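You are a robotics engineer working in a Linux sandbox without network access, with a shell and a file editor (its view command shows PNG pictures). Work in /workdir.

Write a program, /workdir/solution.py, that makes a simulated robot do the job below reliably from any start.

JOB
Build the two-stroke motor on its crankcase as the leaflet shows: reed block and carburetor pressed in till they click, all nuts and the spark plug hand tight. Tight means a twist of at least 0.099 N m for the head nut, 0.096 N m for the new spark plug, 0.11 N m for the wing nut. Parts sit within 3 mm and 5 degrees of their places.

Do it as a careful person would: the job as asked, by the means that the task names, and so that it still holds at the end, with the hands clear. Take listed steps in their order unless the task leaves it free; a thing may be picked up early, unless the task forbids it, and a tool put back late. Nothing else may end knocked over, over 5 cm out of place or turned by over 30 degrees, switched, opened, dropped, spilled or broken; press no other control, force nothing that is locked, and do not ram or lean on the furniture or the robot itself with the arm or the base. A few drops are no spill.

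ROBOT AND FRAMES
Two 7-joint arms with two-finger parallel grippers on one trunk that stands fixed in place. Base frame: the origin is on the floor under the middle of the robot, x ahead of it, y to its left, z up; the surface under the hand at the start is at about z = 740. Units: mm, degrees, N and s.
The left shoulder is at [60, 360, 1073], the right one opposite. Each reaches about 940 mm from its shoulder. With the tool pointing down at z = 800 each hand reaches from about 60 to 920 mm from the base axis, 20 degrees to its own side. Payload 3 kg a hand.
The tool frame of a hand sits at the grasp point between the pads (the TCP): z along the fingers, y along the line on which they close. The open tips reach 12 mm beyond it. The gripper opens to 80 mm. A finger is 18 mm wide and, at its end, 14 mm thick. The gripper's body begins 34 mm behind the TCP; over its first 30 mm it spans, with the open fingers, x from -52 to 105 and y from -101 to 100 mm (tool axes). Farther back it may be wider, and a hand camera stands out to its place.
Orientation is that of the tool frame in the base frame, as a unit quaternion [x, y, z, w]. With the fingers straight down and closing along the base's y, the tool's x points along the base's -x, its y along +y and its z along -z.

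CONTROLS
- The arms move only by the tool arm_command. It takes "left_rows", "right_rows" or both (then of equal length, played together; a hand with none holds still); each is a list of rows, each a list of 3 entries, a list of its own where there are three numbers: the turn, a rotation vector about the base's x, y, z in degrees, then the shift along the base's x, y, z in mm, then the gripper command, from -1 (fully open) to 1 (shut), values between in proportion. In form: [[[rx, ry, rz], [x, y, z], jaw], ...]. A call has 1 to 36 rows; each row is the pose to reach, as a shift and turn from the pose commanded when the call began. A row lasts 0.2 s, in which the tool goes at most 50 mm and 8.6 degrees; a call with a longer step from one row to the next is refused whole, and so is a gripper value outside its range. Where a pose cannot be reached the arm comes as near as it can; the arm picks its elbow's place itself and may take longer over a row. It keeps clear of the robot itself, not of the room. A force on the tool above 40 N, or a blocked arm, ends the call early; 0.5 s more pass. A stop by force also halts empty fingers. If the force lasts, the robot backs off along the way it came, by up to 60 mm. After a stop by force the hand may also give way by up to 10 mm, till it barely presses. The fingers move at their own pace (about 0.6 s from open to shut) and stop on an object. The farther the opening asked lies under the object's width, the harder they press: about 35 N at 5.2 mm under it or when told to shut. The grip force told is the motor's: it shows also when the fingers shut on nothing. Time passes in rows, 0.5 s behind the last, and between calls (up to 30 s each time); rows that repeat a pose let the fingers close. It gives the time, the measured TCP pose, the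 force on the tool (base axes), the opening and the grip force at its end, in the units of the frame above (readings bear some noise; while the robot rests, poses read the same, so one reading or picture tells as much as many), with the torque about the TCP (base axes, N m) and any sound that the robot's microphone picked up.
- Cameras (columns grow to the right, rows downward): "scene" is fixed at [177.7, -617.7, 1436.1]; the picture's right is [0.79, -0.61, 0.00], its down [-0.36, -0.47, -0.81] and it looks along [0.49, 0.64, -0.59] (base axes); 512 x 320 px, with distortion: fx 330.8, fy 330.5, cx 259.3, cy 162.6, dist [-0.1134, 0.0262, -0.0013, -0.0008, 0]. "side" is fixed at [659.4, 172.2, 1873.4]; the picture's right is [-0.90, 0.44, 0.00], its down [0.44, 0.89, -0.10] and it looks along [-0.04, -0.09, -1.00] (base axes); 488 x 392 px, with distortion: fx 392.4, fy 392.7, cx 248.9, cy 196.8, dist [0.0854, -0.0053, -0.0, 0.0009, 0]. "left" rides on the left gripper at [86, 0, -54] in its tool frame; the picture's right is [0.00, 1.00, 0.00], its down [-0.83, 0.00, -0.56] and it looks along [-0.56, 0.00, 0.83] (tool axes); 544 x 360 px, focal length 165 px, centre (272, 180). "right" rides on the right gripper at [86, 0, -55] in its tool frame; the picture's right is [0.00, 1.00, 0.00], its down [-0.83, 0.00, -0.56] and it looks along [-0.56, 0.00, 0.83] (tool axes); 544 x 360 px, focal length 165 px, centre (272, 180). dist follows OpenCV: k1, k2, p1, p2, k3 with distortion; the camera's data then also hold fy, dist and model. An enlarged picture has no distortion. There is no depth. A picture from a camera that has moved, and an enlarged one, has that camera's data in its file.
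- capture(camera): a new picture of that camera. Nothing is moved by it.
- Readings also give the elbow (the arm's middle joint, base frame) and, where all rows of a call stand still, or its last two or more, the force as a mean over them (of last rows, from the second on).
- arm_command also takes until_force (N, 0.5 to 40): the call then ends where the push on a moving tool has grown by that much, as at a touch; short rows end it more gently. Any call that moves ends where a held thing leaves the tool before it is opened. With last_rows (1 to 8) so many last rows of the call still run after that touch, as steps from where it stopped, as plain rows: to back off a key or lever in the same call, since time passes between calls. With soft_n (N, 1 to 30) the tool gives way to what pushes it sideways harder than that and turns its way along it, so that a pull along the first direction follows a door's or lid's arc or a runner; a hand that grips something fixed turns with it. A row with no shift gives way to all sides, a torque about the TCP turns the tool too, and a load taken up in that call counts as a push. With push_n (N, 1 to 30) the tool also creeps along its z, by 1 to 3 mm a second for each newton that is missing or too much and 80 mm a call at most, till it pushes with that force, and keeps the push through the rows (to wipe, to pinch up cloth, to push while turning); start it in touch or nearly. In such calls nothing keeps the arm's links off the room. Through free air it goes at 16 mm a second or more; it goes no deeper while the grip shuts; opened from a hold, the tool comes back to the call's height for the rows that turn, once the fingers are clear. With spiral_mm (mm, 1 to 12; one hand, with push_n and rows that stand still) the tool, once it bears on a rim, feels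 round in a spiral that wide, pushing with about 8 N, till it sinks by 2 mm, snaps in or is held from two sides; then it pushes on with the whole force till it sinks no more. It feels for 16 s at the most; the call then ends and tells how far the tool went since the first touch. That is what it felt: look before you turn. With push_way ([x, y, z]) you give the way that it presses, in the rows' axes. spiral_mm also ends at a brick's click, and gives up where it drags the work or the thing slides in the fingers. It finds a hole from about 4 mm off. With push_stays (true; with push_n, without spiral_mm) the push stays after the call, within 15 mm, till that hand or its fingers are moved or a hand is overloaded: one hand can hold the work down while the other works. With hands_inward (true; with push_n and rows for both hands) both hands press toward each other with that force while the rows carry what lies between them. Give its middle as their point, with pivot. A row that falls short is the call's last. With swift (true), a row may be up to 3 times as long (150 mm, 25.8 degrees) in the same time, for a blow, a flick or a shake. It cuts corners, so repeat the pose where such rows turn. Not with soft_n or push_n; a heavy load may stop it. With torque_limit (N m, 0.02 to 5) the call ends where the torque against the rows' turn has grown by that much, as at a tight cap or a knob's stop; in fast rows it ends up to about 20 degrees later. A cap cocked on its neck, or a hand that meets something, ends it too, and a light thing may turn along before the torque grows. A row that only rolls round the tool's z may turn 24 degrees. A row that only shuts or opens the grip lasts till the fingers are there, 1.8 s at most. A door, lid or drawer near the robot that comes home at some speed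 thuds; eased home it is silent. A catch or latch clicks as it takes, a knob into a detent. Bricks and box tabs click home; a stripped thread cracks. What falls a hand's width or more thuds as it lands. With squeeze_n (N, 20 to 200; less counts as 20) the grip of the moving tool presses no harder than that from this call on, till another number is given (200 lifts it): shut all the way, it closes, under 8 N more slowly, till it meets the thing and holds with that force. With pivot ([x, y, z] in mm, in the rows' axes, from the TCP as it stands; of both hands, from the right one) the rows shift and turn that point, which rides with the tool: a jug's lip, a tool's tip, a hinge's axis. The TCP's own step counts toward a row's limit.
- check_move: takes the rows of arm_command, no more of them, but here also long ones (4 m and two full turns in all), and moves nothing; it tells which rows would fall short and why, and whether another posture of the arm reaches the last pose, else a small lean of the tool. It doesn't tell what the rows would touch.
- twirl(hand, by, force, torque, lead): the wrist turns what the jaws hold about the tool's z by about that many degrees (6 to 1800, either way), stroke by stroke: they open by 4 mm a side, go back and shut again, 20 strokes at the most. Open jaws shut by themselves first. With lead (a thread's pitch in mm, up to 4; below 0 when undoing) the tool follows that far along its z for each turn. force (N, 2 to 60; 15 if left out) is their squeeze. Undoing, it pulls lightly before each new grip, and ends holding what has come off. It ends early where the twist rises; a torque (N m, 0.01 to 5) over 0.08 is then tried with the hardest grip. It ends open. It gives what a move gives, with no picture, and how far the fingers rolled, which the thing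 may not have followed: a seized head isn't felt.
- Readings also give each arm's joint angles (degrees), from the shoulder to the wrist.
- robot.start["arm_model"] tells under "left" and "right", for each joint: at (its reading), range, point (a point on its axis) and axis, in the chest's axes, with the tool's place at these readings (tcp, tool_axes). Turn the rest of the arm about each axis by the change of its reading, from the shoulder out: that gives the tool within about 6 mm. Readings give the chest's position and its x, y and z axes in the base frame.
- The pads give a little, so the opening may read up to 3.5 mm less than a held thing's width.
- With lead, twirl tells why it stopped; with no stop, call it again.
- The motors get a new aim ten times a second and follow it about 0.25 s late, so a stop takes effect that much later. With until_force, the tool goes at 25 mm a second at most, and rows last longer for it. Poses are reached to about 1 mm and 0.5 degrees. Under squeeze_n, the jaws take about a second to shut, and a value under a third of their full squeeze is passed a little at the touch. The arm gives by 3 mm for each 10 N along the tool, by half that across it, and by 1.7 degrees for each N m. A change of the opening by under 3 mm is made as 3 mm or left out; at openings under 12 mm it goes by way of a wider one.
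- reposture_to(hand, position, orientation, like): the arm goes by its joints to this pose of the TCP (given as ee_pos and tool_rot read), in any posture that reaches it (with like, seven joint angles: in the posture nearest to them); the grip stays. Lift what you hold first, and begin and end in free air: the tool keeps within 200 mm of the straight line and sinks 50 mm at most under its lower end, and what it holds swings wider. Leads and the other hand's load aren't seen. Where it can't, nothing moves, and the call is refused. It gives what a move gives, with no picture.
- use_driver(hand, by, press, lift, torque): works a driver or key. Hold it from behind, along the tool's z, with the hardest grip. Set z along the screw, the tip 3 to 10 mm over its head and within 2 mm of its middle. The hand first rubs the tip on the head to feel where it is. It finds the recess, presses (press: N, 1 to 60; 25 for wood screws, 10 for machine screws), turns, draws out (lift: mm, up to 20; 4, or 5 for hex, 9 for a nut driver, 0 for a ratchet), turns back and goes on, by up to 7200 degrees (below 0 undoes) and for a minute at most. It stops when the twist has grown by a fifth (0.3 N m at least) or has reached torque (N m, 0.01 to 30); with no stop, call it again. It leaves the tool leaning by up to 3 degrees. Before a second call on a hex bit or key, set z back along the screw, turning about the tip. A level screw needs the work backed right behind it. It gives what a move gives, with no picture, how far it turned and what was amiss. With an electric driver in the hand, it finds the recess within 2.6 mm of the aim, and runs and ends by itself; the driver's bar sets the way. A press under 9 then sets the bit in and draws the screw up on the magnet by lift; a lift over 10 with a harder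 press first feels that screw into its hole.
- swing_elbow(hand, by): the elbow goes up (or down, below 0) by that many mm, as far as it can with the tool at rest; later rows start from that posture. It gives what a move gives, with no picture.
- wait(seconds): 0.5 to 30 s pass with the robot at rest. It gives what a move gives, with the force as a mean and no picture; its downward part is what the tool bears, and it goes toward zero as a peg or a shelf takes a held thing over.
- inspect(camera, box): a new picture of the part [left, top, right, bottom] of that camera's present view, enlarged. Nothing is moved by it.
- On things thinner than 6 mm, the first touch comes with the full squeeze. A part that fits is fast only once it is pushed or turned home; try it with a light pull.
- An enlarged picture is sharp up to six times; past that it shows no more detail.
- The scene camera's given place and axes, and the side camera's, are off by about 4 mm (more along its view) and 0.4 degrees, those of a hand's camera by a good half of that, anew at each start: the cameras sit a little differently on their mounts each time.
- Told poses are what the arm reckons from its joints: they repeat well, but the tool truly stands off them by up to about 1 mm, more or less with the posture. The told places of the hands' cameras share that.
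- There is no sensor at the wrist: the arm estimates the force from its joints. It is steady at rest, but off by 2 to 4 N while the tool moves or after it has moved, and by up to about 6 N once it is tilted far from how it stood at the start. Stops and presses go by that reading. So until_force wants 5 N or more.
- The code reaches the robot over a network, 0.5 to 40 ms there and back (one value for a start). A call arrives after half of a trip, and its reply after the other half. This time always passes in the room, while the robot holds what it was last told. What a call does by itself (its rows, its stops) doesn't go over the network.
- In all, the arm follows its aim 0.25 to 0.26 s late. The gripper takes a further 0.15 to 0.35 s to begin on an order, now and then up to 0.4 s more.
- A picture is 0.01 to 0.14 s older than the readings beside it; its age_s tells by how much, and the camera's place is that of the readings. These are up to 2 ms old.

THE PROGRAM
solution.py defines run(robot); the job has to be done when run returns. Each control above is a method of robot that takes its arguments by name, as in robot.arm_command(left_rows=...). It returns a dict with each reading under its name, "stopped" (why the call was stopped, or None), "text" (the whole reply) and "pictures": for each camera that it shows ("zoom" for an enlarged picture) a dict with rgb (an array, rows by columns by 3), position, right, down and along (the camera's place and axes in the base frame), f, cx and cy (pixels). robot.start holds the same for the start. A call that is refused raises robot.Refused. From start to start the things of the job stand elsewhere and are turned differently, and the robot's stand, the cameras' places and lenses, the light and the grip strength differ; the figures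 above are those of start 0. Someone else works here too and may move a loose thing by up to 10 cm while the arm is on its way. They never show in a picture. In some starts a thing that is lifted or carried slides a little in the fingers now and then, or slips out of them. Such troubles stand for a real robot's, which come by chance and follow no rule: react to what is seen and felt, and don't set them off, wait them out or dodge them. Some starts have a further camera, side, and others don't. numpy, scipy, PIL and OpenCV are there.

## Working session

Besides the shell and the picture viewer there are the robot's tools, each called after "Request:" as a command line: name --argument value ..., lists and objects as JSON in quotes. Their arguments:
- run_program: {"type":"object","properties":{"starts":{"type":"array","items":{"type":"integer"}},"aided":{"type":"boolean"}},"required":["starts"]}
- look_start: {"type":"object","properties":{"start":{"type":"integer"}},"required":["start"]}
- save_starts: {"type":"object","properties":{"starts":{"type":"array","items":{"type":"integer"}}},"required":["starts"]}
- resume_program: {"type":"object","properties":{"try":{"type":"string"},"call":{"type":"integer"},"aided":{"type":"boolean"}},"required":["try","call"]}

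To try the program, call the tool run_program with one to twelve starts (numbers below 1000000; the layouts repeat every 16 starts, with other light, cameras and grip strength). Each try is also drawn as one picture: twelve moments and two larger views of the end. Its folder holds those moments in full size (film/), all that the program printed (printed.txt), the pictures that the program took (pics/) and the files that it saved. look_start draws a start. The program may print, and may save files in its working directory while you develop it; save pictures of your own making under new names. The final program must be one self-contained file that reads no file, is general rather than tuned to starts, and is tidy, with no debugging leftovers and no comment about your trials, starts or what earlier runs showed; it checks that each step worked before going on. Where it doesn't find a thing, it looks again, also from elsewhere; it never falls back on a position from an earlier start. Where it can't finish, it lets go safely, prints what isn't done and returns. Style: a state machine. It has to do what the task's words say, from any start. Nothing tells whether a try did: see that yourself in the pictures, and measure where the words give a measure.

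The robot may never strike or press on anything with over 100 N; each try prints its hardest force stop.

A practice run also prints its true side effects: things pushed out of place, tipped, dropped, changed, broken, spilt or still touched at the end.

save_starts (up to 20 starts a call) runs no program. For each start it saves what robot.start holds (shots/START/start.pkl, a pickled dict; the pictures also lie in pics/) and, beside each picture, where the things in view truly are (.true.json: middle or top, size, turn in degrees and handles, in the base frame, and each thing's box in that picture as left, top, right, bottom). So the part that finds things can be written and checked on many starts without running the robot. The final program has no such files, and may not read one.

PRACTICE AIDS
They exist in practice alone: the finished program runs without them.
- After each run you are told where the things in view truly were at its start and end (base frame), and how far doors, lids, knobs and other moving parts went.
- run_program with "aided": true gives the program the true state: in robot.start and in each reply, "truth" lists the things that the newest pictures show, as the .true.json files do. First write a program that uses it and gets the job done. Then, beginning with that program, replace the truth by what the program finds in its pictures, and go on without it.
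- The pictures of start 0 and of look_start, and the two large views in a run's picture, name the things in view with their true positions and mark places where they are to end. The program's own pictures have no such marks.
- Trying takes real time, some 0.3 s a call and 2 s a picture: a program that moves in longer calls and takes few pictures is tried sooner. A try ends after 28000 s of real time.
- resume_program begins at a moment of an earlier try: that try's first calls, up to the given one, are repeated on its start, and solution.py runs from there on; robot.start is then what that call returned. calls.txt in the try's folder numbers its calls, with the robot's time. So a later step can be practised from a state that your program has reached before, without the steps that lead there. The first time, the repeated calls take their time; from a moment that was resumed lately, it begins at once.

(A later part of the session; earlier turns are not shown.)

```bash
cd /workdir; ls dev; wc -l dev/p*.py dev/x_dev.py; cat dev/build.py; cat dev/x_dev.py
```

```text
base0.py
build.py
e0.py
e1.py
ed.py
lay0.pkl
lay1.pkl
lay10.pkl
lay11.pkl
lay12.pkl
lay13.pkl
lay14.pkl
lay15.pkl
lay2.pkl
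lay3.pkl
lay4.pkl
lay5.pkl
lay6.pkl
lay7.pkl
lay8.pkl
lay9.pkl
lg.sh
lg2.sh
lib.py
lib2.py
lib3.py
m1.py
m2.py
m3.py
m4.py
m5.py
m6.py
m7.py
measure.py
mklay.py
mont.py
p1_geo.py
p2_view.py
p3_shapes.py
p3b_parts.py
p4_hand.py
p5_plan.py
p5b_find.py
p6_job.py
pic.py
st.py
sv.py
t1.py
t10.py
t11.py
t12.py
t13.py
t14.py
t15.py
t16.py
t17.py
t2.py
t3.py
t4.py
t5.py
t6.py
t7.py
t8.py
t9.py
x_dev.py
x_survey.py
  190 dev/p1_geo.py
  260 dev/p2_view.py
  125 dev/p3_shapes.py
  111 dev/p3b_parts.py
  205 dev/p4_hand.py
  122 dev/p5_plan.py
   66 dev/p5b_find.py
  590 dev/p6_job.py
   19 dev/pic.py
  122 dev/x_dev.py
 1810 total
import sys, glob, base64, zlib, re
# build.py final | dev [stop_at] [state.pkl] [experiment.py]
parts=['p1_geo','p2_view','p3_shapes','p3b_parts','p4_hand','p5_plan','p5b_find','p6_job']
src=''.join(open(f'/workdir/dev/{p}.py').read() for p in parts)
if sys.argv[1]!='final':
    stop=int(sys.argv[2]) if len(sys.argv)>2 else 99
    job=open('/workdir/dev/p6_job.py').read()
    states=sorted(set(re.findall(r'(?:return|else|state =) self\.(\w+)(?=\s*(?:$|if ))',job,re.M))&set(re.findall(r'def (\w+)\(self\)',job))-{'step'})
    src+=f'\nSTOP_AT={stop}\nSTATES={" ".join(states)!r}\n'
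    enc=lambda f:base64.b64encode(zlib.compress(open(f,'rb').read())).decode()
    if len(sys.argv)>3:
        src+=f'STATE={enc(sys.argv[3])!r}\nFIRST={enc(sys.argv[3].rsplit("/",1)[0]+"/first.pkl")!r}\n'
    else: src+='STATE=None\n'
    src+=open('/workdir/dev/x_dev.py').read()
    if len(sys.argv)>4: src+=open(sys.argv[4]).read()
open('/workdir/solution.py','w').write(src); compile(src,'s','exec'); print(len(src.split('\n')),'lines')


# ================================================================ dev hooks
import pickle, time, sys, base64, zlib, builtins, traceback
np.set_printoptions(precision=2, suppress=True, linewidth=200)
_log = []
_n = [0]
def log(*a):
    _log.append(f'[{_n[0]}] ' + ' '.join(str(x) for x in a))
    with open('log.txt', 'a') as f: f.write(_log[-1] + '\n')
def note(*a): log('  NOTE', *[round(x, 2) if isinstance(x, float) else x for x in a])
def print(*a):
    log('PRINT', *a); builtins.print(f'[{_n[0]}]', *a)
def desc(p): return f'({p[0,3]:.2f},{p[1,3]:.2f},{p[2,3]:.2f}) y{yaw_of(p):.1f} t{tilt_of(p):.1f}'
class Proxy:
    def __init__(s, r): s.r = r; s.start = r.start; s.Refused = r.Refused; s.truth = None
    def __getattr__(s, name):
        def call(**kw):
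            r = getattr(s.r, name)(**kw); _n[0] += 1
            if r.get('truth'): s.truth = r['truth']
            if name != 'inspect':
                side = 'left' if 'left_rows' in kw or kw.get('hand') == 'left' else 'right'
                opts = {k: v for k, v in kw.items() if not k.endswith('rows') and k != 'hand'}
                extra = [l for l in r['text'].split('\n') if not l.startswith(('left', 'right', 'time', 'chest'))]
                if side + '_ee_pos' in r:
                    log('   ', name[:5], side[0], len(kw.get(side + '_rows', ())), opts or '', r[side + '_ee_pos'], 'F', r[side + '_wrist_force'], 'M', r[side + '_moment'], 'gap', r[side + '_finger_gap'], r[side + '_finger_force'], 't', r['time'], ' '.join(extra)[:400])
            return r
        return call
SHAPES = {k: v for k, v in list(globals().items()) if isinstance(v, Shape)}
KINDS = {k.name: k for k, _ in STEPS}
def sname(shape): return next((k for k, v in SHAPES.items() if v is shape), '?')
def keep(v): return dict(rgb=v.rgb.astype(np.uint8), pose=v.pose, f=v.focal, centre=v.centre, blockers=[(s.half, s.corner, s.pose) for s in v.blockers])
_fit = fit
_k = [0]
def show(views, shape, pose, out, who):
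    cl = [round(clarity(v, shape, out) or 0, 2) for v in views]
    _k[0] += 1
    log('  fit', _k[0], who, sname(shape), desc(out), 'moved', np.r_[(out - pose)[:3, 3], turn_between(pose, out)], cl)
    v = views[-1]
    if v.size[0] <= 1100:
        im = np.ascontiguousarray(v.rgb[:, :, ::-1].astype(np.uint8))
        e, _ = v.seen(shape, out)
        for q in v.outline(e)[1]: cv2.circle(im, tuple(np.round(q * 16).astype(int)), 14, (0, 255, 0), -1, cv2.LINE_AA, 4)
        cv2.imwrite(f'f{_k[0]:03d}_{_n[0]}_{who[:6]}.jpg', im)
def fit(views, shape, pose, spread, *a, **kw):
    out = _fit(views, shape, pose, spread, *a, **kw)
    who = sys._getframe(1).f_code.co_name
    if who not in ('sightings', '<listcomp>', 'track', '<genexpr>'): show(views, shape, pose, out, who)
    return out
_track = track
def track(view, shape, poses, *a, **kw):
    out = _track(view, shape, poses, *a, **kw)
    show([view], shape, poses[0], out[0], sys._getframe(1).f_code.co_name)
    return out
QUIET = False
_look = Hand.look
def look(self, *a, **kw):
    v = _look(self, *a, **kw)
    with open('views.pkl', 'ab') as f:
        d = keep(v); d['jpg'] = cv2.imencode('.jpg', d.pop('rgb')[:, :, ::-1], [1, 97, cv2.IMWRITE_JPEG_SAMPLING_FACTOR, cv2.IMWRITE_JPEG_SAMPLING_FACTOR_444])[1].tobytes(); pickle.dump((_n[0], self.side, v.tool, self.gap, d), f)
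    return v
Hand.look = look
def dump(b):
    th = lambda L: [(t.kind.name, t.pose) for t in L]
    d = dict(n=_n[0], engine=[b.engine[h] for h in b.hands], fixtures={sname(s): p for s, p in b.fixtures.items()}, loose=th(b.loose), fitted=th(b.fitted), surveys=b.surveys, sounds=b.sounds,
             hands=[(h.correction, h.asked_gap, h.offset, h.mount) for h in b.hands])
    pickle.dump(d, open(f'state_{_n[0]}.pkl', 'wb'))
def restore(robot, d):
    first = pickle.loads(zlib.decompress(base64.b64decode(FIRST)))
    for s in ('left', 'right'): first['pictures'][s]['rgb'] = np.zeros((360, 544, 3), np.uint8)
    now = robot.start; robot.start = first
    b = Builder(robot); _n[0] = d['n']
    now = robot.r.wait(seconds=0.5); _n[0] += 1
    for h, e, c in zip(b.hands, d['engine'], d['hands']): h.reading = now; h.aim = h.pose; h.correction, h.asked_gap, h.offset, h.mount = c; b.engine[h] = e
    b.fixtures = {SHAPES[k]: p for k, p in d['fixtures'].items()}
    b.loose = [Thing(KINDS[k], p) for k, p in d['loose']]; b.fitted = [Thing(KINDS[k], p) for k, p in d['fitted']]; b.surveys = d['surveys']
    b.sounds[:] = d.get('sounds', ['snap'] * sum(t.kind.finish == 'press' for t in b.fitted))
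    for h in b.hands: h.calibrated = True
    return b
def _wrap(name):
    f = getattr(Builder, name)
    def g(self):
        if name == 'choose':
            dump(self)
            if len(self.fitted) >= STOP_AT: return None
        log(name.upper(), (self.step[0].name if len(self.fitted) < len(STEPS) else ''), len(self.fitted))
        if name == 'recover':
            for cam in ('scene', (self.plan.hand.side if self.plan else 'right')): self.hands[0].robot.capture(camera=cam); tr(self, self.step[0].name.split()[-1][:5])
        nm = self.step[0].name.split()[-1][:5]
        r = f(self)
        if name == 'choose' and self.plan:
            p = self.plan; log('  plan', p.hand.side, round(p.cost), desc(p.thing.pose), 'hold', desc(p.hold @ frame(pitch=180)), 'rock', p.rock, 'yaw', p.yaw, 'rel', round(p.release, 1), 'spot', p.spot is not None and desc(p.spot), p.thing.kind.name, p.grip.width)
        if name == 'verify': tr(self, nm)
        if name == 'survey': log('  found', len(self.loose), [(t.kind.name, t.pose[:2, 3].round()) for t in self.loose] if len(self.loose) != len(STEPS) - len(self.fitted) else '')
        return r
    g.__name__ = name
    setattr(Builder, name, g)
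for _name in STATES.split(): _wrap(_name)
_run = run
def run(robot):
    robot = Proxy(robot); t = time.time()
    try:
        if STATE is None:
            d = {k: v for k, v in robot.start.items() if k not in ('pictures', 'truth')}
            d['pictures'] = {s: {k: v for k, v in robot.start['pictures'][s].items() if k != 'rgb'} for s in ('left', 'right')}
            pickle.dump(d, open('first.pkl', 'wb'))
            _run(robot)
        else:
            open('first.pkl', 'wb').write(zlib.decompress(base64.b64decode(FIRST)))
            b = restore(robot, pickle.loads(zlib.decompress(base64.b64decode(STATE))))
            Builder.__init__ = lambda self, r: self.__dict__.update(b.__dict__)
            Builder.find_crankcase = EXPERIMENT if 'EXPERIMENT' in globals() else lambda self: self.choose
            _run(robot)
    except Exception:
        print(traceback.format_exc()[-900:])
    log('END', round(time.time() - t))
def tr(self,*names):
    t=self.hands[0].robot.truth or []
    log('TRUTH',*[(x['name'],x['centre'],x['yaw'],x['tilt'],x['foot_top_z']) for x in t if any(n in x['name'] for n in names)])
def TT(self,hand):
    hand.robot.inspect(camera=hand.side,box=[136,90,408,270]); tr(self,'wing','carb','reed','cover')
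STROKE, LEAD = 24, {}
```

```bash
cd /workdir; cat dev/p6_job.py
```

```text
# ---------------------------------------------------------------- the job

HOVER = 75.0
WORK_AREA = ((560, -360), (920, 360))
CALIBRATION_POSES = ((0, 0), (0, 75), (30, 0), (0, -75), (0, -150), (35, -160))
SURVEY_SHIFTS = ((0, 0), (-60, 110), (70, -90), (60, 130), (-80, -100))
ENGINE_BOX = [(x, y, z) for x, z in ((-50, 0), (135, 0), (-32, 95), (32, 95)) for y in (-38, 38)]
MAX_SETBACKS = 8
SEATED = 2.2
TWIST = 0.16
WING_TRAVEL, WING_PITCH = 5.0, 0.8
FORK_GAP, FORK_PLAY = 9.0, 18.0

# Where fingertips can press the push fits home once a part is on: their gap, and the height over the part's seat.
PRESS_POINTS = {REED_BLOCK: (16, 21), CARB: (12, 42), WING: (38, 0)}


class Setback(Exception):
    """A stage didn't work out, but may on another go."""


class Stuck(Exception):
    """The job can't go on."""


def around(shape, pose, border):
    points = apply(pose, shape.edges[:, :3])
    return np.vstack([points + border * way for way in np.vstack([np.eye(3), -np.eye(3)])[[0, 1, 3, 4]]])


def surely(stop):
    if stop:
        raise Setback(stop)


class Builder:
    """The state machine: each state is a method that does one stage and returns the state that follows."""

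    def __init__(self, robot):
        self.sounds = []
        self.hands = [Hand(robot, side, self.sounds) for side in ("left", "right")]
        self.engine, self.fixtures = {}, {}
        self.loose, self.fitted, self.failed_plans = [], [], []
        self.plan = self.held = self.wing_yaw = None
        self.tight = False
        self.setbacks = self.surveys = 0

    def run(self):
        state = self.find_crankcase
        while state is not None:
            try:
                state = state()
            except (Setback, Stuck) as why:
                print(f"{self.step[0].name}: {why}")
                self.setbacks += 1
                state = self.give_up if isinstance(why, Stuck) or self.setbacks > MAX_SETBACKS else self.recover

    # What is known

    @property
    def step(self):
        return STEPS[min(len(self.fitted), len(STEPS) - 1)]

    def bench(self, hand):
        return self.engine[hand][2, 3] - DECK_HEIGHT

    def motor_solids(self, hand):
        return [solid.placed(self.engine[hand]) for solid in self.motor().solids]

    def motor(self):
        """The crankcase and what is on it as one shape."""
        edges = [moved_edges(thing.kind.shape.edges, thing.pose) for thing in self.fitted if thing.kind.finish != "screw"]
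        return Shape([CRANKCASE.edges, *edges],
                     CRANKCASE.solids + [solid for thing in self.fitted for solid in thing.solids], 360, 2.0, 0.1)

    def terrain(self, hand, things):
        """The bench with the motor, the fixtures and the given things on it."""
        solids = self.motor_solids(hand) + [solid for thing in things for solid in thing.solids]
        solids += [solid for shape, pose in self.fixtures.items() for solid in shape.placed(pose)]
        return Terrain(solids, min(map(self.bench, self.hands)) - 0.5)

    def others(self, thing):
        return [other for other in self.loose if other is not thing]

    def seat(self, hand):
        """Where the present step's part belongs."""
        return self.engine[hand] @ frame(self.step[1])

    def open_fits(self):
        """How many of the push fits up to the present step haven't clicked home, or have popped out again."""
        due = sum(kind.finish == "press" for kind, _ in STEPS[:len(self.fitted) + 1])
        return due - self.sounds.count("snap") + self.sounds.count("pop")

    def holding(self):
        return self.held is not None and self.plan.hand.gap > self.plan.grip.width - self.plan.grip.give

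    def check_hold(self):
        if not self.holding():
            raise Setback("it slipped out")

    def height(self):
        """How far the held part is above its seat."""
        return (self.plan.hand.pose @ self.held - self.seat(self.plan.hand))[2, 3]

    def target(self, height):
        """The tool's pose that holds the part so high over where it is to go."""
        plan = self.plan
        seat = self.seat(plan.hand) if plan.spot is None else plan.spot
        wanted = shifted(seat @ frame(yaw=plan.yaw), height * UP)
        if plan.thing.kind.shape.period <= 60:
            wanted = frame(wanted[:3, 3], yaw_of(wanted @ plan.hold @ self.held))
        return wanted @ inverse(self.held)

    # Getting about

    def travel(self, hand, goal):
        """Takes the other hand out of the way, and this one to the goal."""
        for other in self.hands:
            if other is not hand and norm((other.pose - other.rest)[:3, 3]) > 20:
                self.cross(other, other.rest)
        self.cross(hand, goal)

    def cross(self, hand, goal):
        """Goes up, across and down to the goal, or as near above it as is safe."""
        laden = self.held is not None and hand is self.plan.hand
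        terrain, start = self.terrain(hand, self.others(self.plan.thing if laden else None)), hand.pose

        def room(pose):
            below = terrain.headroom(apply(pose @ self.held, self.plan.thing.kind.shape.hull))[-1] if laden else math.inf
            return min(below, headroom(hand, pose, FULL_GAP, terrain)[-1])

        def lifted(pose, height):
            return hand.within_reach(shifted(pose, (height - pose[2, 3]) * UP), 4)

        goal = shifted(goal, max(0.0, 3 - room(goal)) * UP)
        height = max(start[2, 3], goal[2, 3])
        level = hand.route(lifted(start, height), lifted(goal, height), 40)
        height += max(0.0, 15 - min(map(room, level)))
        surely(hand.move(lifted(start, height), lifted(goal, height), hand.within_reach(goal, 4)))

    def upright_at(self, place, gap):
        """The hand, and its upright pose, that get best to this place in the crankcase's frame."""
        terrain = self.terrain(self.hands[0], self.loose)
        ways = [(hand, frame(apply(self.engine[hand], place), yaw, 180)) for hand in self.hands for yaw in range(0, 360, 15)]
        return min(ways, key=lambda way: strain(way[0], shifted(way[1], 6 * UP), gap, terrain)[0])

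    # Looking

    def register(self, hand):
        """Brings the hand's idea of the crankcase's place up to date."""
        top = self.seat(hand)[:3, 3] + (self.step[0].entry - 12) * UP
        view = hand.look(top + square(45, 45))
        if self.held is not None:
            view.blockers += self.plan.thing.kind.shape.placed(view.tool @ self.held, 1.5)
        spread = np.array([0.1, 0.1, 0.05, 0.01, 0.01, 0.05])
        self.engine[hand] = fit([view], self.motor(), self.engine[hand], spread, (4, 3, 2, 1.5))

    def study_hold(self):
        """Looks where the part now lies in the fingers."""
        self.check_hold()
        plan = self.plan
        shape = plan.grip.held_shape or plan.thing.kind.shape
        view = plan.hand.look(around(shape, plan.hand.pose @ self.held, 5))
        step, small = 0.5 * shape.step, shape.radius < 10
        turn = min(6.0, math.degrees(2.5 * step / shape.radius))
        poses = [view.tool @ frame(pitch=turn * pitch, roll=turn * roll) @ self.held
                 for pitch in (0, -1, 1, -2, 2, -3, 3) for roll in (0, -1, 1)]
        shifts = grid(step, (0, 0) if small else (-4, 4), (-2.5, 2.5), (-3, 12))
        spread = np.array([0.1 if small else 1.0, 1, 3, 2, 2, 1.5 if shape.period else 0.01])
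        pose, clear = track(view, shape, poses, shifts, step, spread, view.tool)
        held = inverse(view.tool) @ pose
        note("held", held[:3, 3], "slid", (held - self.held)[:3, 3], turn_between(self.held, held), clear)
        if clear > 0.25:
            self.held = held

    def seen_on_guide(self, low, high):
        """How high over its seat, between these bounds, the present part is seen; None if it isn't."""
        hand, kind = self.plan.hand, self.step[0]
        seat = self.seat(hand) @ frame(yaw=self.plan.yaw)
        view = hand.look(np.vstack([around(kind.shape, shifted(seat, height * UP), 8) for height in (max(low, 0), high - 8)]))
        view.blockers += self.motor_solids(hand)
        turning = kind.finish in ("screw", "spin")
        poses = [turned(seat, yaw) for yaw in (yaw_steps(kind.shape, 0.8) if turning else [0])]
        found, clear = track(view, kind.shape, poses, grid(0.7, (0, 0), (0, 0), (low, high)), 0.7,
                             np.array([0.1, 0.1, high, 0.5, 0.5, 90 if turning else 1]), np.eye(4))
        note("verify", (inverse(seat) @ found)[:3, 3], turn_between(seat, found), clear)
        height = (found - seat)[2, 3]
        return height if clear > 0.75 * kind.clear and height > -SEATED and has_tint(view, kind, found) else None

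    def wing_nut(self, height):
        """The wing nut's pose on its stud."""
        hand = self.plan.hand
        pose = frame(self.seat(hand)[:3, 3] + height * UP)
        view = hand.look(around(WING_NUT, pose, 5))
        _, pose = peaks(view, WING_NUT, pose, 1, 0.5)[0]
        pose = fit([view], WING_NUT, pose, np.array([0.5, 0.5, 0.3, 0.01, 0.01, 10]), (4, 3, 2))
        note("wing nut", (pose - self.seat(hand))[:3, 3], yaw_of(pose), clarity(view, WING_NUT, pose))
        if (clarity(view, WING_NUT, pose) or 0) < 0.25:
            raise Setback("it isn't seen on its stud")
        return pose

    # The states: getting to know the bench

    def find_crankcase(self):
        views = [hand.first_view for hand in self.hands]
        for back, aside in SURVEY_SHIFTS:
            clear, pose = best_sighting(views, CRANKCASE, WORK_AREA, BENCH_HEIGHT + DECK_HEIGHT, 120)
            if clear > 0.3:
                break
            for hand in self.hands:
                hand.move(frame((520 + back, hand.sign * (260 + aside), 1130), pitch=187))
            corners = [(x, y, BENCH_HEIGHT) for x, y in itertools.product(*zip(*WORK_AREA))]
            views = [hand.look(corners, 2) for hand in self.hands]
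        else:
            raise Stuck("the crankcase isn't in sight")
        self.engine = {hand: pose for hand in self.hands}
        behind = (pose[:2, 3] + (80, -120), pose[:2, 3] + (320, 360))
        self.fixtures[LEAFLET] = best_sighting(views, LEAFLET, behind, BENCH_HEIGHT, 50)[1]
        return self.calibrate_cameras

    def calibrate_cameras(self):
        for hand in self.hands:
            poses, views = [], []
            for lean, roll in CALIBRATION_POSES:
                pose = hand.leaning(apply(self.engine[hand], (30, 0, 30)), lean, roll) @ frame((0, 0, -125))
                self.travel(hand, hand.within_reach(pose, 15))
                poses.append(hand.pose)
                views.append(hand.look(apply(self.engine[hand], ENGINE_BOX)))
            hand.settle_mount(poses, views)
            _, pose = peaks(views[0], CRANKCASE, self.engine[hand], 14, 2, 12)[0]
            hand.correction, self.engine[hand] = calibrate(views, CRANKCASE, pose)
            if np.median([clarity(view, CRANKCASE, self.engine[hand]) or 0 for view in views]) < 0.35:
                raise Stuck("the crankcase isn't where it seemed to be")
        return self.survey

    def survey(self):
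        """Looks over both halves of the bench for the parts that are still to go on, each time from elsewhere."""
        back, aside = SURVEY_SHIFTS[self.surveys % len(SURVEY_SHIFTS)]
        sights = []
        for hand in self.hands[::-1]:
            hand.asked_gap = FULL_GAP
            middle = self.engine[hand][:3, 3] + (5 + 0.7 * back, hand.sign * (250 + 0.7 * aside), -DECK_HEIGHT)
            pose = frame(pitch=187)
            self.travel(hand, shifted(pose, middle + (-90, hand.sign * 0.3 * aside, 380) - (pose @ hand.mount)[:3, 3]))
            view = hand.look(middle + [(x, y, 0) for x in (-235, 210) for y in (-235, 235)], 4)
            sights.append((view, (middle[:2] - 240, middle[:2] + 240), middle[2]))
        for shape in (BOARD, RACK):
            clear, pose = max((seen for view, area, bench in sights for seen in sightings(view, shape, area, bench, 3)),
                              key=lambda seen: seen[0])
            if clear > 0.5 and shape not in self.fixtures:
                self.fixtures[shape] = pose
        wanted = [kind for kind, _ in STEPS[len(self.fitted):]]
        ground = self.terrain(self.hands[0], [])
        seen = [(0.0, thing) for thing in self.loose]
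        for sight, kind in itertools.product(sights, dict.fromkeys(wanted)):
            seen += things_seen(*sight, kind, wanted.count(kind), ground, self.surveys > 0 and kind is wanted[0])
        self.loose = sort_out(seen, wanted)
        self.surveys += 1
        return self.choose

    # The states: fetching a part

    def choose(self):
        """Plans the present step, or first a move of a part to a handier place."""
        self.plan, self.tight = None, False
        if len(self.fitted) == len(STEPS):
            return self.finish
        kind = self.step[0]
        things = [thing for thing in self.loose if thing.kind is kind]
        if not things:
            raise Setback("not found")
        terrains = {thing: self.terrain(self.hands[0], self.others(thing)) for thing in things}
        rise = kind.entry if kind.finish == "screw" else 0.0
        direct = (plan for hand in self.hands for thing, terrain in terrains.items()
                  for plan in plans_for(hand, thing, terrain, shifted(self.seat(hand), rise * UP), kind.release))
        self.plan = self.relay(self.soon_hemmed_in()) or self.cheapest(direct) or self.relay(things)
        if self.plan is None:
            raise Stuck("no hand can get at it")
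        return self.approach

    def cheapest(self, plans):
        return min(plans, key=lambda plan: plan.cost + 60 * sum(map(plan.resembles, self.failed_plans)), default=None)

    def soon_hemmed_in(self):
        """The later parts that no hand could take any more once the present one is on the motor."""
        hand, kind = self.hands[0], self.step[0]
        terrain = self.terrain(hand, [Thing(kind, self.seat(hand))])
        return [thing for thing in self.loose if thing.kind is not kind and not thing.kind.racked
                and not any(can_take(hand, thing, terrain) for hand in self.hands)]

    def relay(self, things):
        """A plan to set one of the things down on a bare place of the bench that both hands reach easily."""
        hand = self.hands[0]
        engine, bench = self.engine[hand], self.bench(hand)
        spots = [np.array([engine[0, 3] - back, y, bench]) for back in range(110, 201, 15) for y in range(-400, 401, 20)]
        spots.sort(key=lambda spot: max(norm((spot - hand.shoulder)[:2]) for hand in self.hands))
        for thing in things:
            terrain, shape = self.terrain(hand, self.others(thing)), thing.kind.shape
            patch = square(8, shape.radius + 35) + UP
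            for spot in [spot for spot in spots if terrain.headroom(spot + patch)[-1] > 0][:24:4]:
                spot = frame(spot - shape.hull[:, 2].min() * UP, yaw_of(engine))
                plan = self.cheapest(plan for hand in self.hands for plan in plans_for(hand, thing, terrain, spot, None))
                if plan:
                    return plan
        return None

    def approach(self):
        """Goes over the part and takes a close look at it."""
        plan = self.plan
        hand, thing, shape = plan.hand, plan.thing, plan.thing.kind.shape
        hand.asked_gap = FULL_GAP
        self.travel(hand, shifted(plan.grasp, HOVER * UP))
        view = hand.look(np.vstack([around(shape, turned(thing.pose, yaw), 10) for yaw in (0, 180)]))
        _, pose = peaks(view, shape, thing.pose, 10, 0.6 * shape.step, 24)[0]
        pose = fit([view], shape, pose, lying(shape, 3, 0.05, 8))
        if (clarity(view, shape, pose) or 0) < 0.8 * thing.kind.clear or not has_tint(view, thing.kind, pose):
            self.loose.remove(thing)
            raise Setback(f"the {thing.kind.name} isn't where it was")
        thing.pose = pose
        if shape is CYLINDER and exhaust_shown(view, turned(pose, 180)) > exhaust_shown(view, pose):
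            thing.pose = turned(pose, 180)
            self.setbacks += 1
            return self.choose
        return self.grip

    def grip(self):
        plan = self.plan
        hand, thing, shape = plan.hand, plan.thing, plan.thing.kind.shape
        hand.set_gap(plan.grip.open_gap)
        surely(hand.move(shifted(plan.grasp, 35 * UP), pace=20))
        stop = hand.move(plan.grasp, pace=4, until_force=10)
        if (hand.pose - plan.grasp)[2, 3] > 3:
            surely(stop)
        for tries_left in (1, 0):
            view = hand.look(around(shape, thing.pose, 4))
            pose, clear = track(view, shape, [thing.pose], square(0.4 * shape.step, 3), 0.4 * shape.step,
                                lying(shape, 3, 2, 3), np.eye(4))
            if clear < 0.25:
                raise Setback("it isn't between the fingers")
            thing.pose = pose
            off = (plan.grasp - view.tool)[:3, 3] * (1, 1, 0)
            if norm(off) < 0.9 or not tries_left:
                break
            hand.move(shifted(hand.aim, off), until_force=8)
        hand.set_gap(0, squeeze_n=plan.grip.squeeze)
        if not -plan.grip.give < hand.gap - plan.grip.width < 2 + 0.4 * abs(plan.rock):
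            raise Setback("the grip missed it")
        self.held = inverse(view.tool) @ thing.pose
        note("before", self.held[:3, 3], "plan", inverse(plan.hold)[:3, 3])
        self.held[1, 3] = (frame(roll=-plan.rock) @ inverse(plan.hold))[1, 3]
        surely(hand.move(shifted(hand.pose, 25 * UP), pace=6))
        self.study_hold()
        return self.carry

    def carry(self):
        plan = self.plan
        self.travel(plan.hand, self.target(35 + plan.thing.kind.entry * (plan.spot is None)))
        self.study_hold()
        return self.insert if plan.spot is None else self.set_down

    def set_down(self):
        plan = self.plan
        hand, thing = plan.hand, plan.thing
        surely(hand.move(self.target(24), pace=12))
        hand.move(self.target(-3), pace=1.5, until_force=6)
        self.check_hold()
        pose = hand.pose @ self.held
        thing.pose = frame((*pose[:2, 3], plan.spot[2, 3]), yaw_of(pose))
        self.let_go(40)
        return self.choose

    def let_go(self, rise):
        hand = self.plan.hand
        hand.set_gap(self.plan.grip.open_gap)
        self.held = None
        surely(hand.move(shifted(hand.pose, rise * UP), pace=10))

    # The states: fitting it

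    def insert(self):
        """Threads the part onto its studs or into its hole, and lowers it as far as the hand may go."""
        plan = self.plan
        hand, kind = plan.hand, plan.thing.kind
        self.register(hand)
        surely(hand.move(self.target(kind.entry + 8), pace=12))
        self.study_hold()
        surely(hand.move(self.target(kind.entry + 3), pace=3))
        room = headroom(hand, self.target(0), plan.grip.open_gap, self.terrain(hand, self.others(plan.thing)))[0]
        sunk = (inverse(plan.hold) - self.held)[2, 3] if kind.release[0] else 0.0
        plan.release = max(kind.release[0] + sunk, 1 - room, 0)
        bottom = plan.release or -2.0
        stop = hand.move(self.target(max(kind.entry - 6, bottom)), pace=0.8, until_force=6)
        self.check_hold()
        note("first down to", self.height(), stop is not None)
        if stop and self.height() > kind.entry - 1.8:
            hand.command([np.zeros(6)] * 2, push_n=9, spiral_mm=4, push_way=(-UP).tolist())
            self.check_hold()
            note("spiral to", self.height(), (hand.pose - self.target(0))[:2, 3])
            if self.height() > kind.entry - 1.8:
                raise Setback("it doesn't find its way in")
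        if kind.finish == "screw":
            return self.screw if kind is not SPARK_PLUG else self.release
        if self.height() > bottom + 1:
            hand.move(shifted(hand.aim, (bottom - self.height()) * UP), pace=2, until_force=10)
            self.check_hold()
        note("down to", self.height(), "of", plan.release)
        if kind.finish == "press":
            hand.push_down(25)
        elif self.height() > plan.release + 2.5:
            raise Setback("it sticks on the way down")
        return self.release

    def release(self):
        self.let_go(35 + max(0.0, self.step[0].entry - self.plan.release))
        return self.verify

    def verify(self):
        """Looks whether the part is on its seat, and what it still needs."""
        plan = self.plan
        hand, kind = plan.hand, self.step[0]
        hand.set_gap(FULL_GAP)
        height = self.seen_on_guide(-4, kind.entry + 3 if kind.finish != "drop" else 8)
        for roll in (-120, 20):
            if height is None:
                self.travel(hand, hand.leaning(self.seat(hand)[:3, 3] + (kind.entry + 60) * UP, 0, roll))
                height = self.seen_on_guide(-4, kind.entry + 3)
        if height is None:
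            self.loose, self.plan = self.others(plan.thing), None
            raise Setback("it isn't on the motor")
        plan.thing.pose = shifted(self.seat(hand) @ frame(yaw=plan.yaw), height * UP)
        if kind.finish == "screw" and not (self.tight and height < SEATED):
            return self.regrip
        if kind.finish == "spin" and not self.tight:
            return self.run_down if self.wing_yaw is None else self.tighten
        if kind in PRESS_POINTS and (self.open_fits() > 0 or height > SEATED) and self.setbacks < 4:
            return self.press_home
        if height > SEATED:
            self.plan = None
            raise Setback("it isn't down on its seat")
        self.loose.remove(plan.thing)
        self.fitted.append(Thing(kind, frame(self.step[1], plan.yaw)))
        self.setbacks, self.failed_plans = 0, []
        return self.choose

    def regrip(self):
        """Sets the open fingers upright round the hexagon of a part that stands in or on its thread."""
        plan, kind = self.plan, self.step[0]
        height = (plan.thing.pose - self.seat(plan.hand))[2, 3]
        tip, gap = (14, 28) if kind is SPARK_PLUG else (2, 25)
        plan.hand, goal = self.upright_at(self.step[1] + (height + tip + TIP) * UP, gap)
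        hand = plan.hand
        self.travel(hand, shifted(goal, 55 * UP))
        hand.set_gap(gap)
        self.register(hand)
        goal[:2, 3] = self.seat(hand)[:2, 3]
        surely(hand.move(goal, pace=4, until_force=8))
        if self.tight:
            hand.twirl(-360, lead=-1.0)
        return self.screw

    def screw(self):
        hand, stop = self.plan.hand, None
        self.held = None
        for _ in range(5):
            stop = stop or hand.twirl(1800, torque=TWIST, lead=1.0)
        if self.tight or "torque" not in str(stop):
            self.tight = "torque" in str(stop)
            raise Setback(stop or "it doesn't come tight")
        self.tight = True
        return self.release

    def press_home(self):
        """Presses on the topmost part with the fingertips, so that the push fits under it click."""
        gap, height = PRESS_POINTS[self.step[0]]
        hand, top = self.upright_at(self.step[1] + (height + TIP) * UP, gap)
        self.plan.hand = hand
        self.travel(hand, shifted(top, 55 * UP))
        hand.set_gap(gap)
        hand.move(shifted(top, 4 * UP), pace=5, until_force=8)
        hand.push_down(25 + 2 * self.setbacks)
        hand.move(shifted(top, 12 * UP), pace=3)
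        hand.move(shifted(top, 55 * UP))
        self.setbacks += self.open_fits() > 0 or (self.plan.thing.pose - self.seat(hand))[2, 3] > SEATED
        return self.verify

    def stroke_from(self, height, yaw, least):
        """The tool's pose over the stud, at this yaw or its opposite, from which it can turn at least so far
        clockwise, and how far it can."""
        hand = self.plan.hand
        last = turned(hand.leaning(self.seat(hand)[:3, 3] + height * UP, 0, sum(hand.roll_range) / 2), -100)
        turn = (yaw - yaw_of(last) - least) % 180 + least
        return turned(last, turn), turn

    def run_down(self):
        """Runs the wing nut down in the loose fork of the fingers: a firm grip would lever the carburetor out."""
        hand = self.plan.hand
        height = (self.plan.thing.pose - self.seat(hand))[2, 3]
        height = WING_TRAVEL if height > WING_TRAVEL - 1.5 else max(0.0, height - 1)
        self.travel(hand, self.stroke_from(height + 22 + TIP, yaw_of(hand.pose), 0)[0])
        hand.set_gap(FORK_GAP, squeeze_n=200)
        yaw = yaw_of(self.wing_nut(height))
        while height > 0.03:
            start, turn = self.stroke_from(height + 11 + TIP, yaw, FORK_PLAY + 10)
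            turn = min(turn - FORK_PLAY, 360 * height / WING_PITCH)
            hand.settle(shifted(start, 11 * UP), 0.6)
            if not hand.move(start, pace=3, until_force=6):
                hand.move(turned(start, -turn - FORK_PLAY))
            hand.move(shifted(hand.aim, 12 * UP), pace=6)
            seen = yaw_of(self.wing_nut(height - WING_PITCH * turn / 360))
            turn = (yaw - seen - turn + 160) % 180 + turn - 160
            note("turned by", turn)
            if turn < 5:
                raise Setback("the wing nut doesn't turn")
            yaw, height = seen, height - WING_PITCH * turn / 360
        self.wing_yaw = yaw
        return self.tighten

    def tighten(self):
        """Tightens the wing nut in short strokes, each from a well-centred grip on the wings' ends."""
        hand = self.plan.hand
        self.travel(hand, self.stroke_from(22 + TIP, self.wing_yaw + 90, 45)[0])
        hand.set_gap(42)
        for _ in range(24):
            nut = self.wing_nut(0)
            self.wing_yaw = yaw_of(nut)
            start, _ = self.stroke_from(6 + TIP, self.wing_yaw + 90, 45)
            hand.move(shifted(start, (hand.pose - start)[2, 3] * UP))
            surely(hand.move(start, pace=4, until_force=8))
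            start[:2, 3] = self.wing_nut(0)[:2, 3]
            hand.settle(start, 0.25)
            stop = hand.twirl(STROKE, torque=TWIST, **LEAD)
            hand.set_gap(42)
            TT(self, hand)
            self.tight = "torque" in str(stop)
            if self.tight or self.open_fits() > 0:
                surely(hand.move(shifted(hand.pose, 40 * UP)))
                return self.press_home if self.open_fits() > 0 else self.verify
        raise Setback("it doesn't come tight")

    # The states: troubles and the end

    def recover(self):
        """Backs away after a setback. A part that is still held gets another go, or is put back."""
        plan = self.plan
        if plan is None:
            return self.survey if LEAFLET in self.fixtures and self.hands[1].calibrated else self.calibrate_cameras
        hand = plan.hand
        if self.holding():
            if self.setbacks % 3 == 0:
                plan.spot, plan.yaw = plan.thing.pose, 0
            return self.carry
        lost, self.held = self.held is not None, None
        if not lost:
            self.failed_plans.append(plan)
            hand.set_gap(max(hand.gap, plan.grip.open_gap))
        over_seat = plan.spot is None and norm((hand.pose - self.seat(hand))[:2, 3]) < 45
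        hand.move(hand.within_reach(shifted(hand.pose, 50 * UP), 4), pace=15)
        if over_seat:
            return self.verify
        if lost:
            self.loose = self.others(plan.thing)
        self.plan = None
        return self.survey

    def give_up(self):
        if self.holding():
            hand, thing = self.plan.hand, self.plan.thing
            self.plan.spot, self.plan.yaw = thing.pose, 0
            with contextlib.suppress(Setback):
                self.cross(hand, self.target(30))
            hand.move(shifted(hand.pose, -250 * UP), pace=4, until_force=8)
            with contextlib.suppress(Setback):
                self.let_go(50)
        print("Not done:", ", ".join(kind.name for kind, _ in STEPS[len(self.fitted):]))
        return self.finish

    def finish(self):
        self.held = None
        for hand in self.hands if self.engine else ():
            with contextlib.suppress(Setback):
                self.cross(hand, hand.rest)
        if len(self.fitted) == len(STEPS):
            print("The motor is built." if self.open_fits() <= 0 else "Not done: a push fit hasn't clicked home.")
        return None


def run(robot):
    Builder(robot).run()
```

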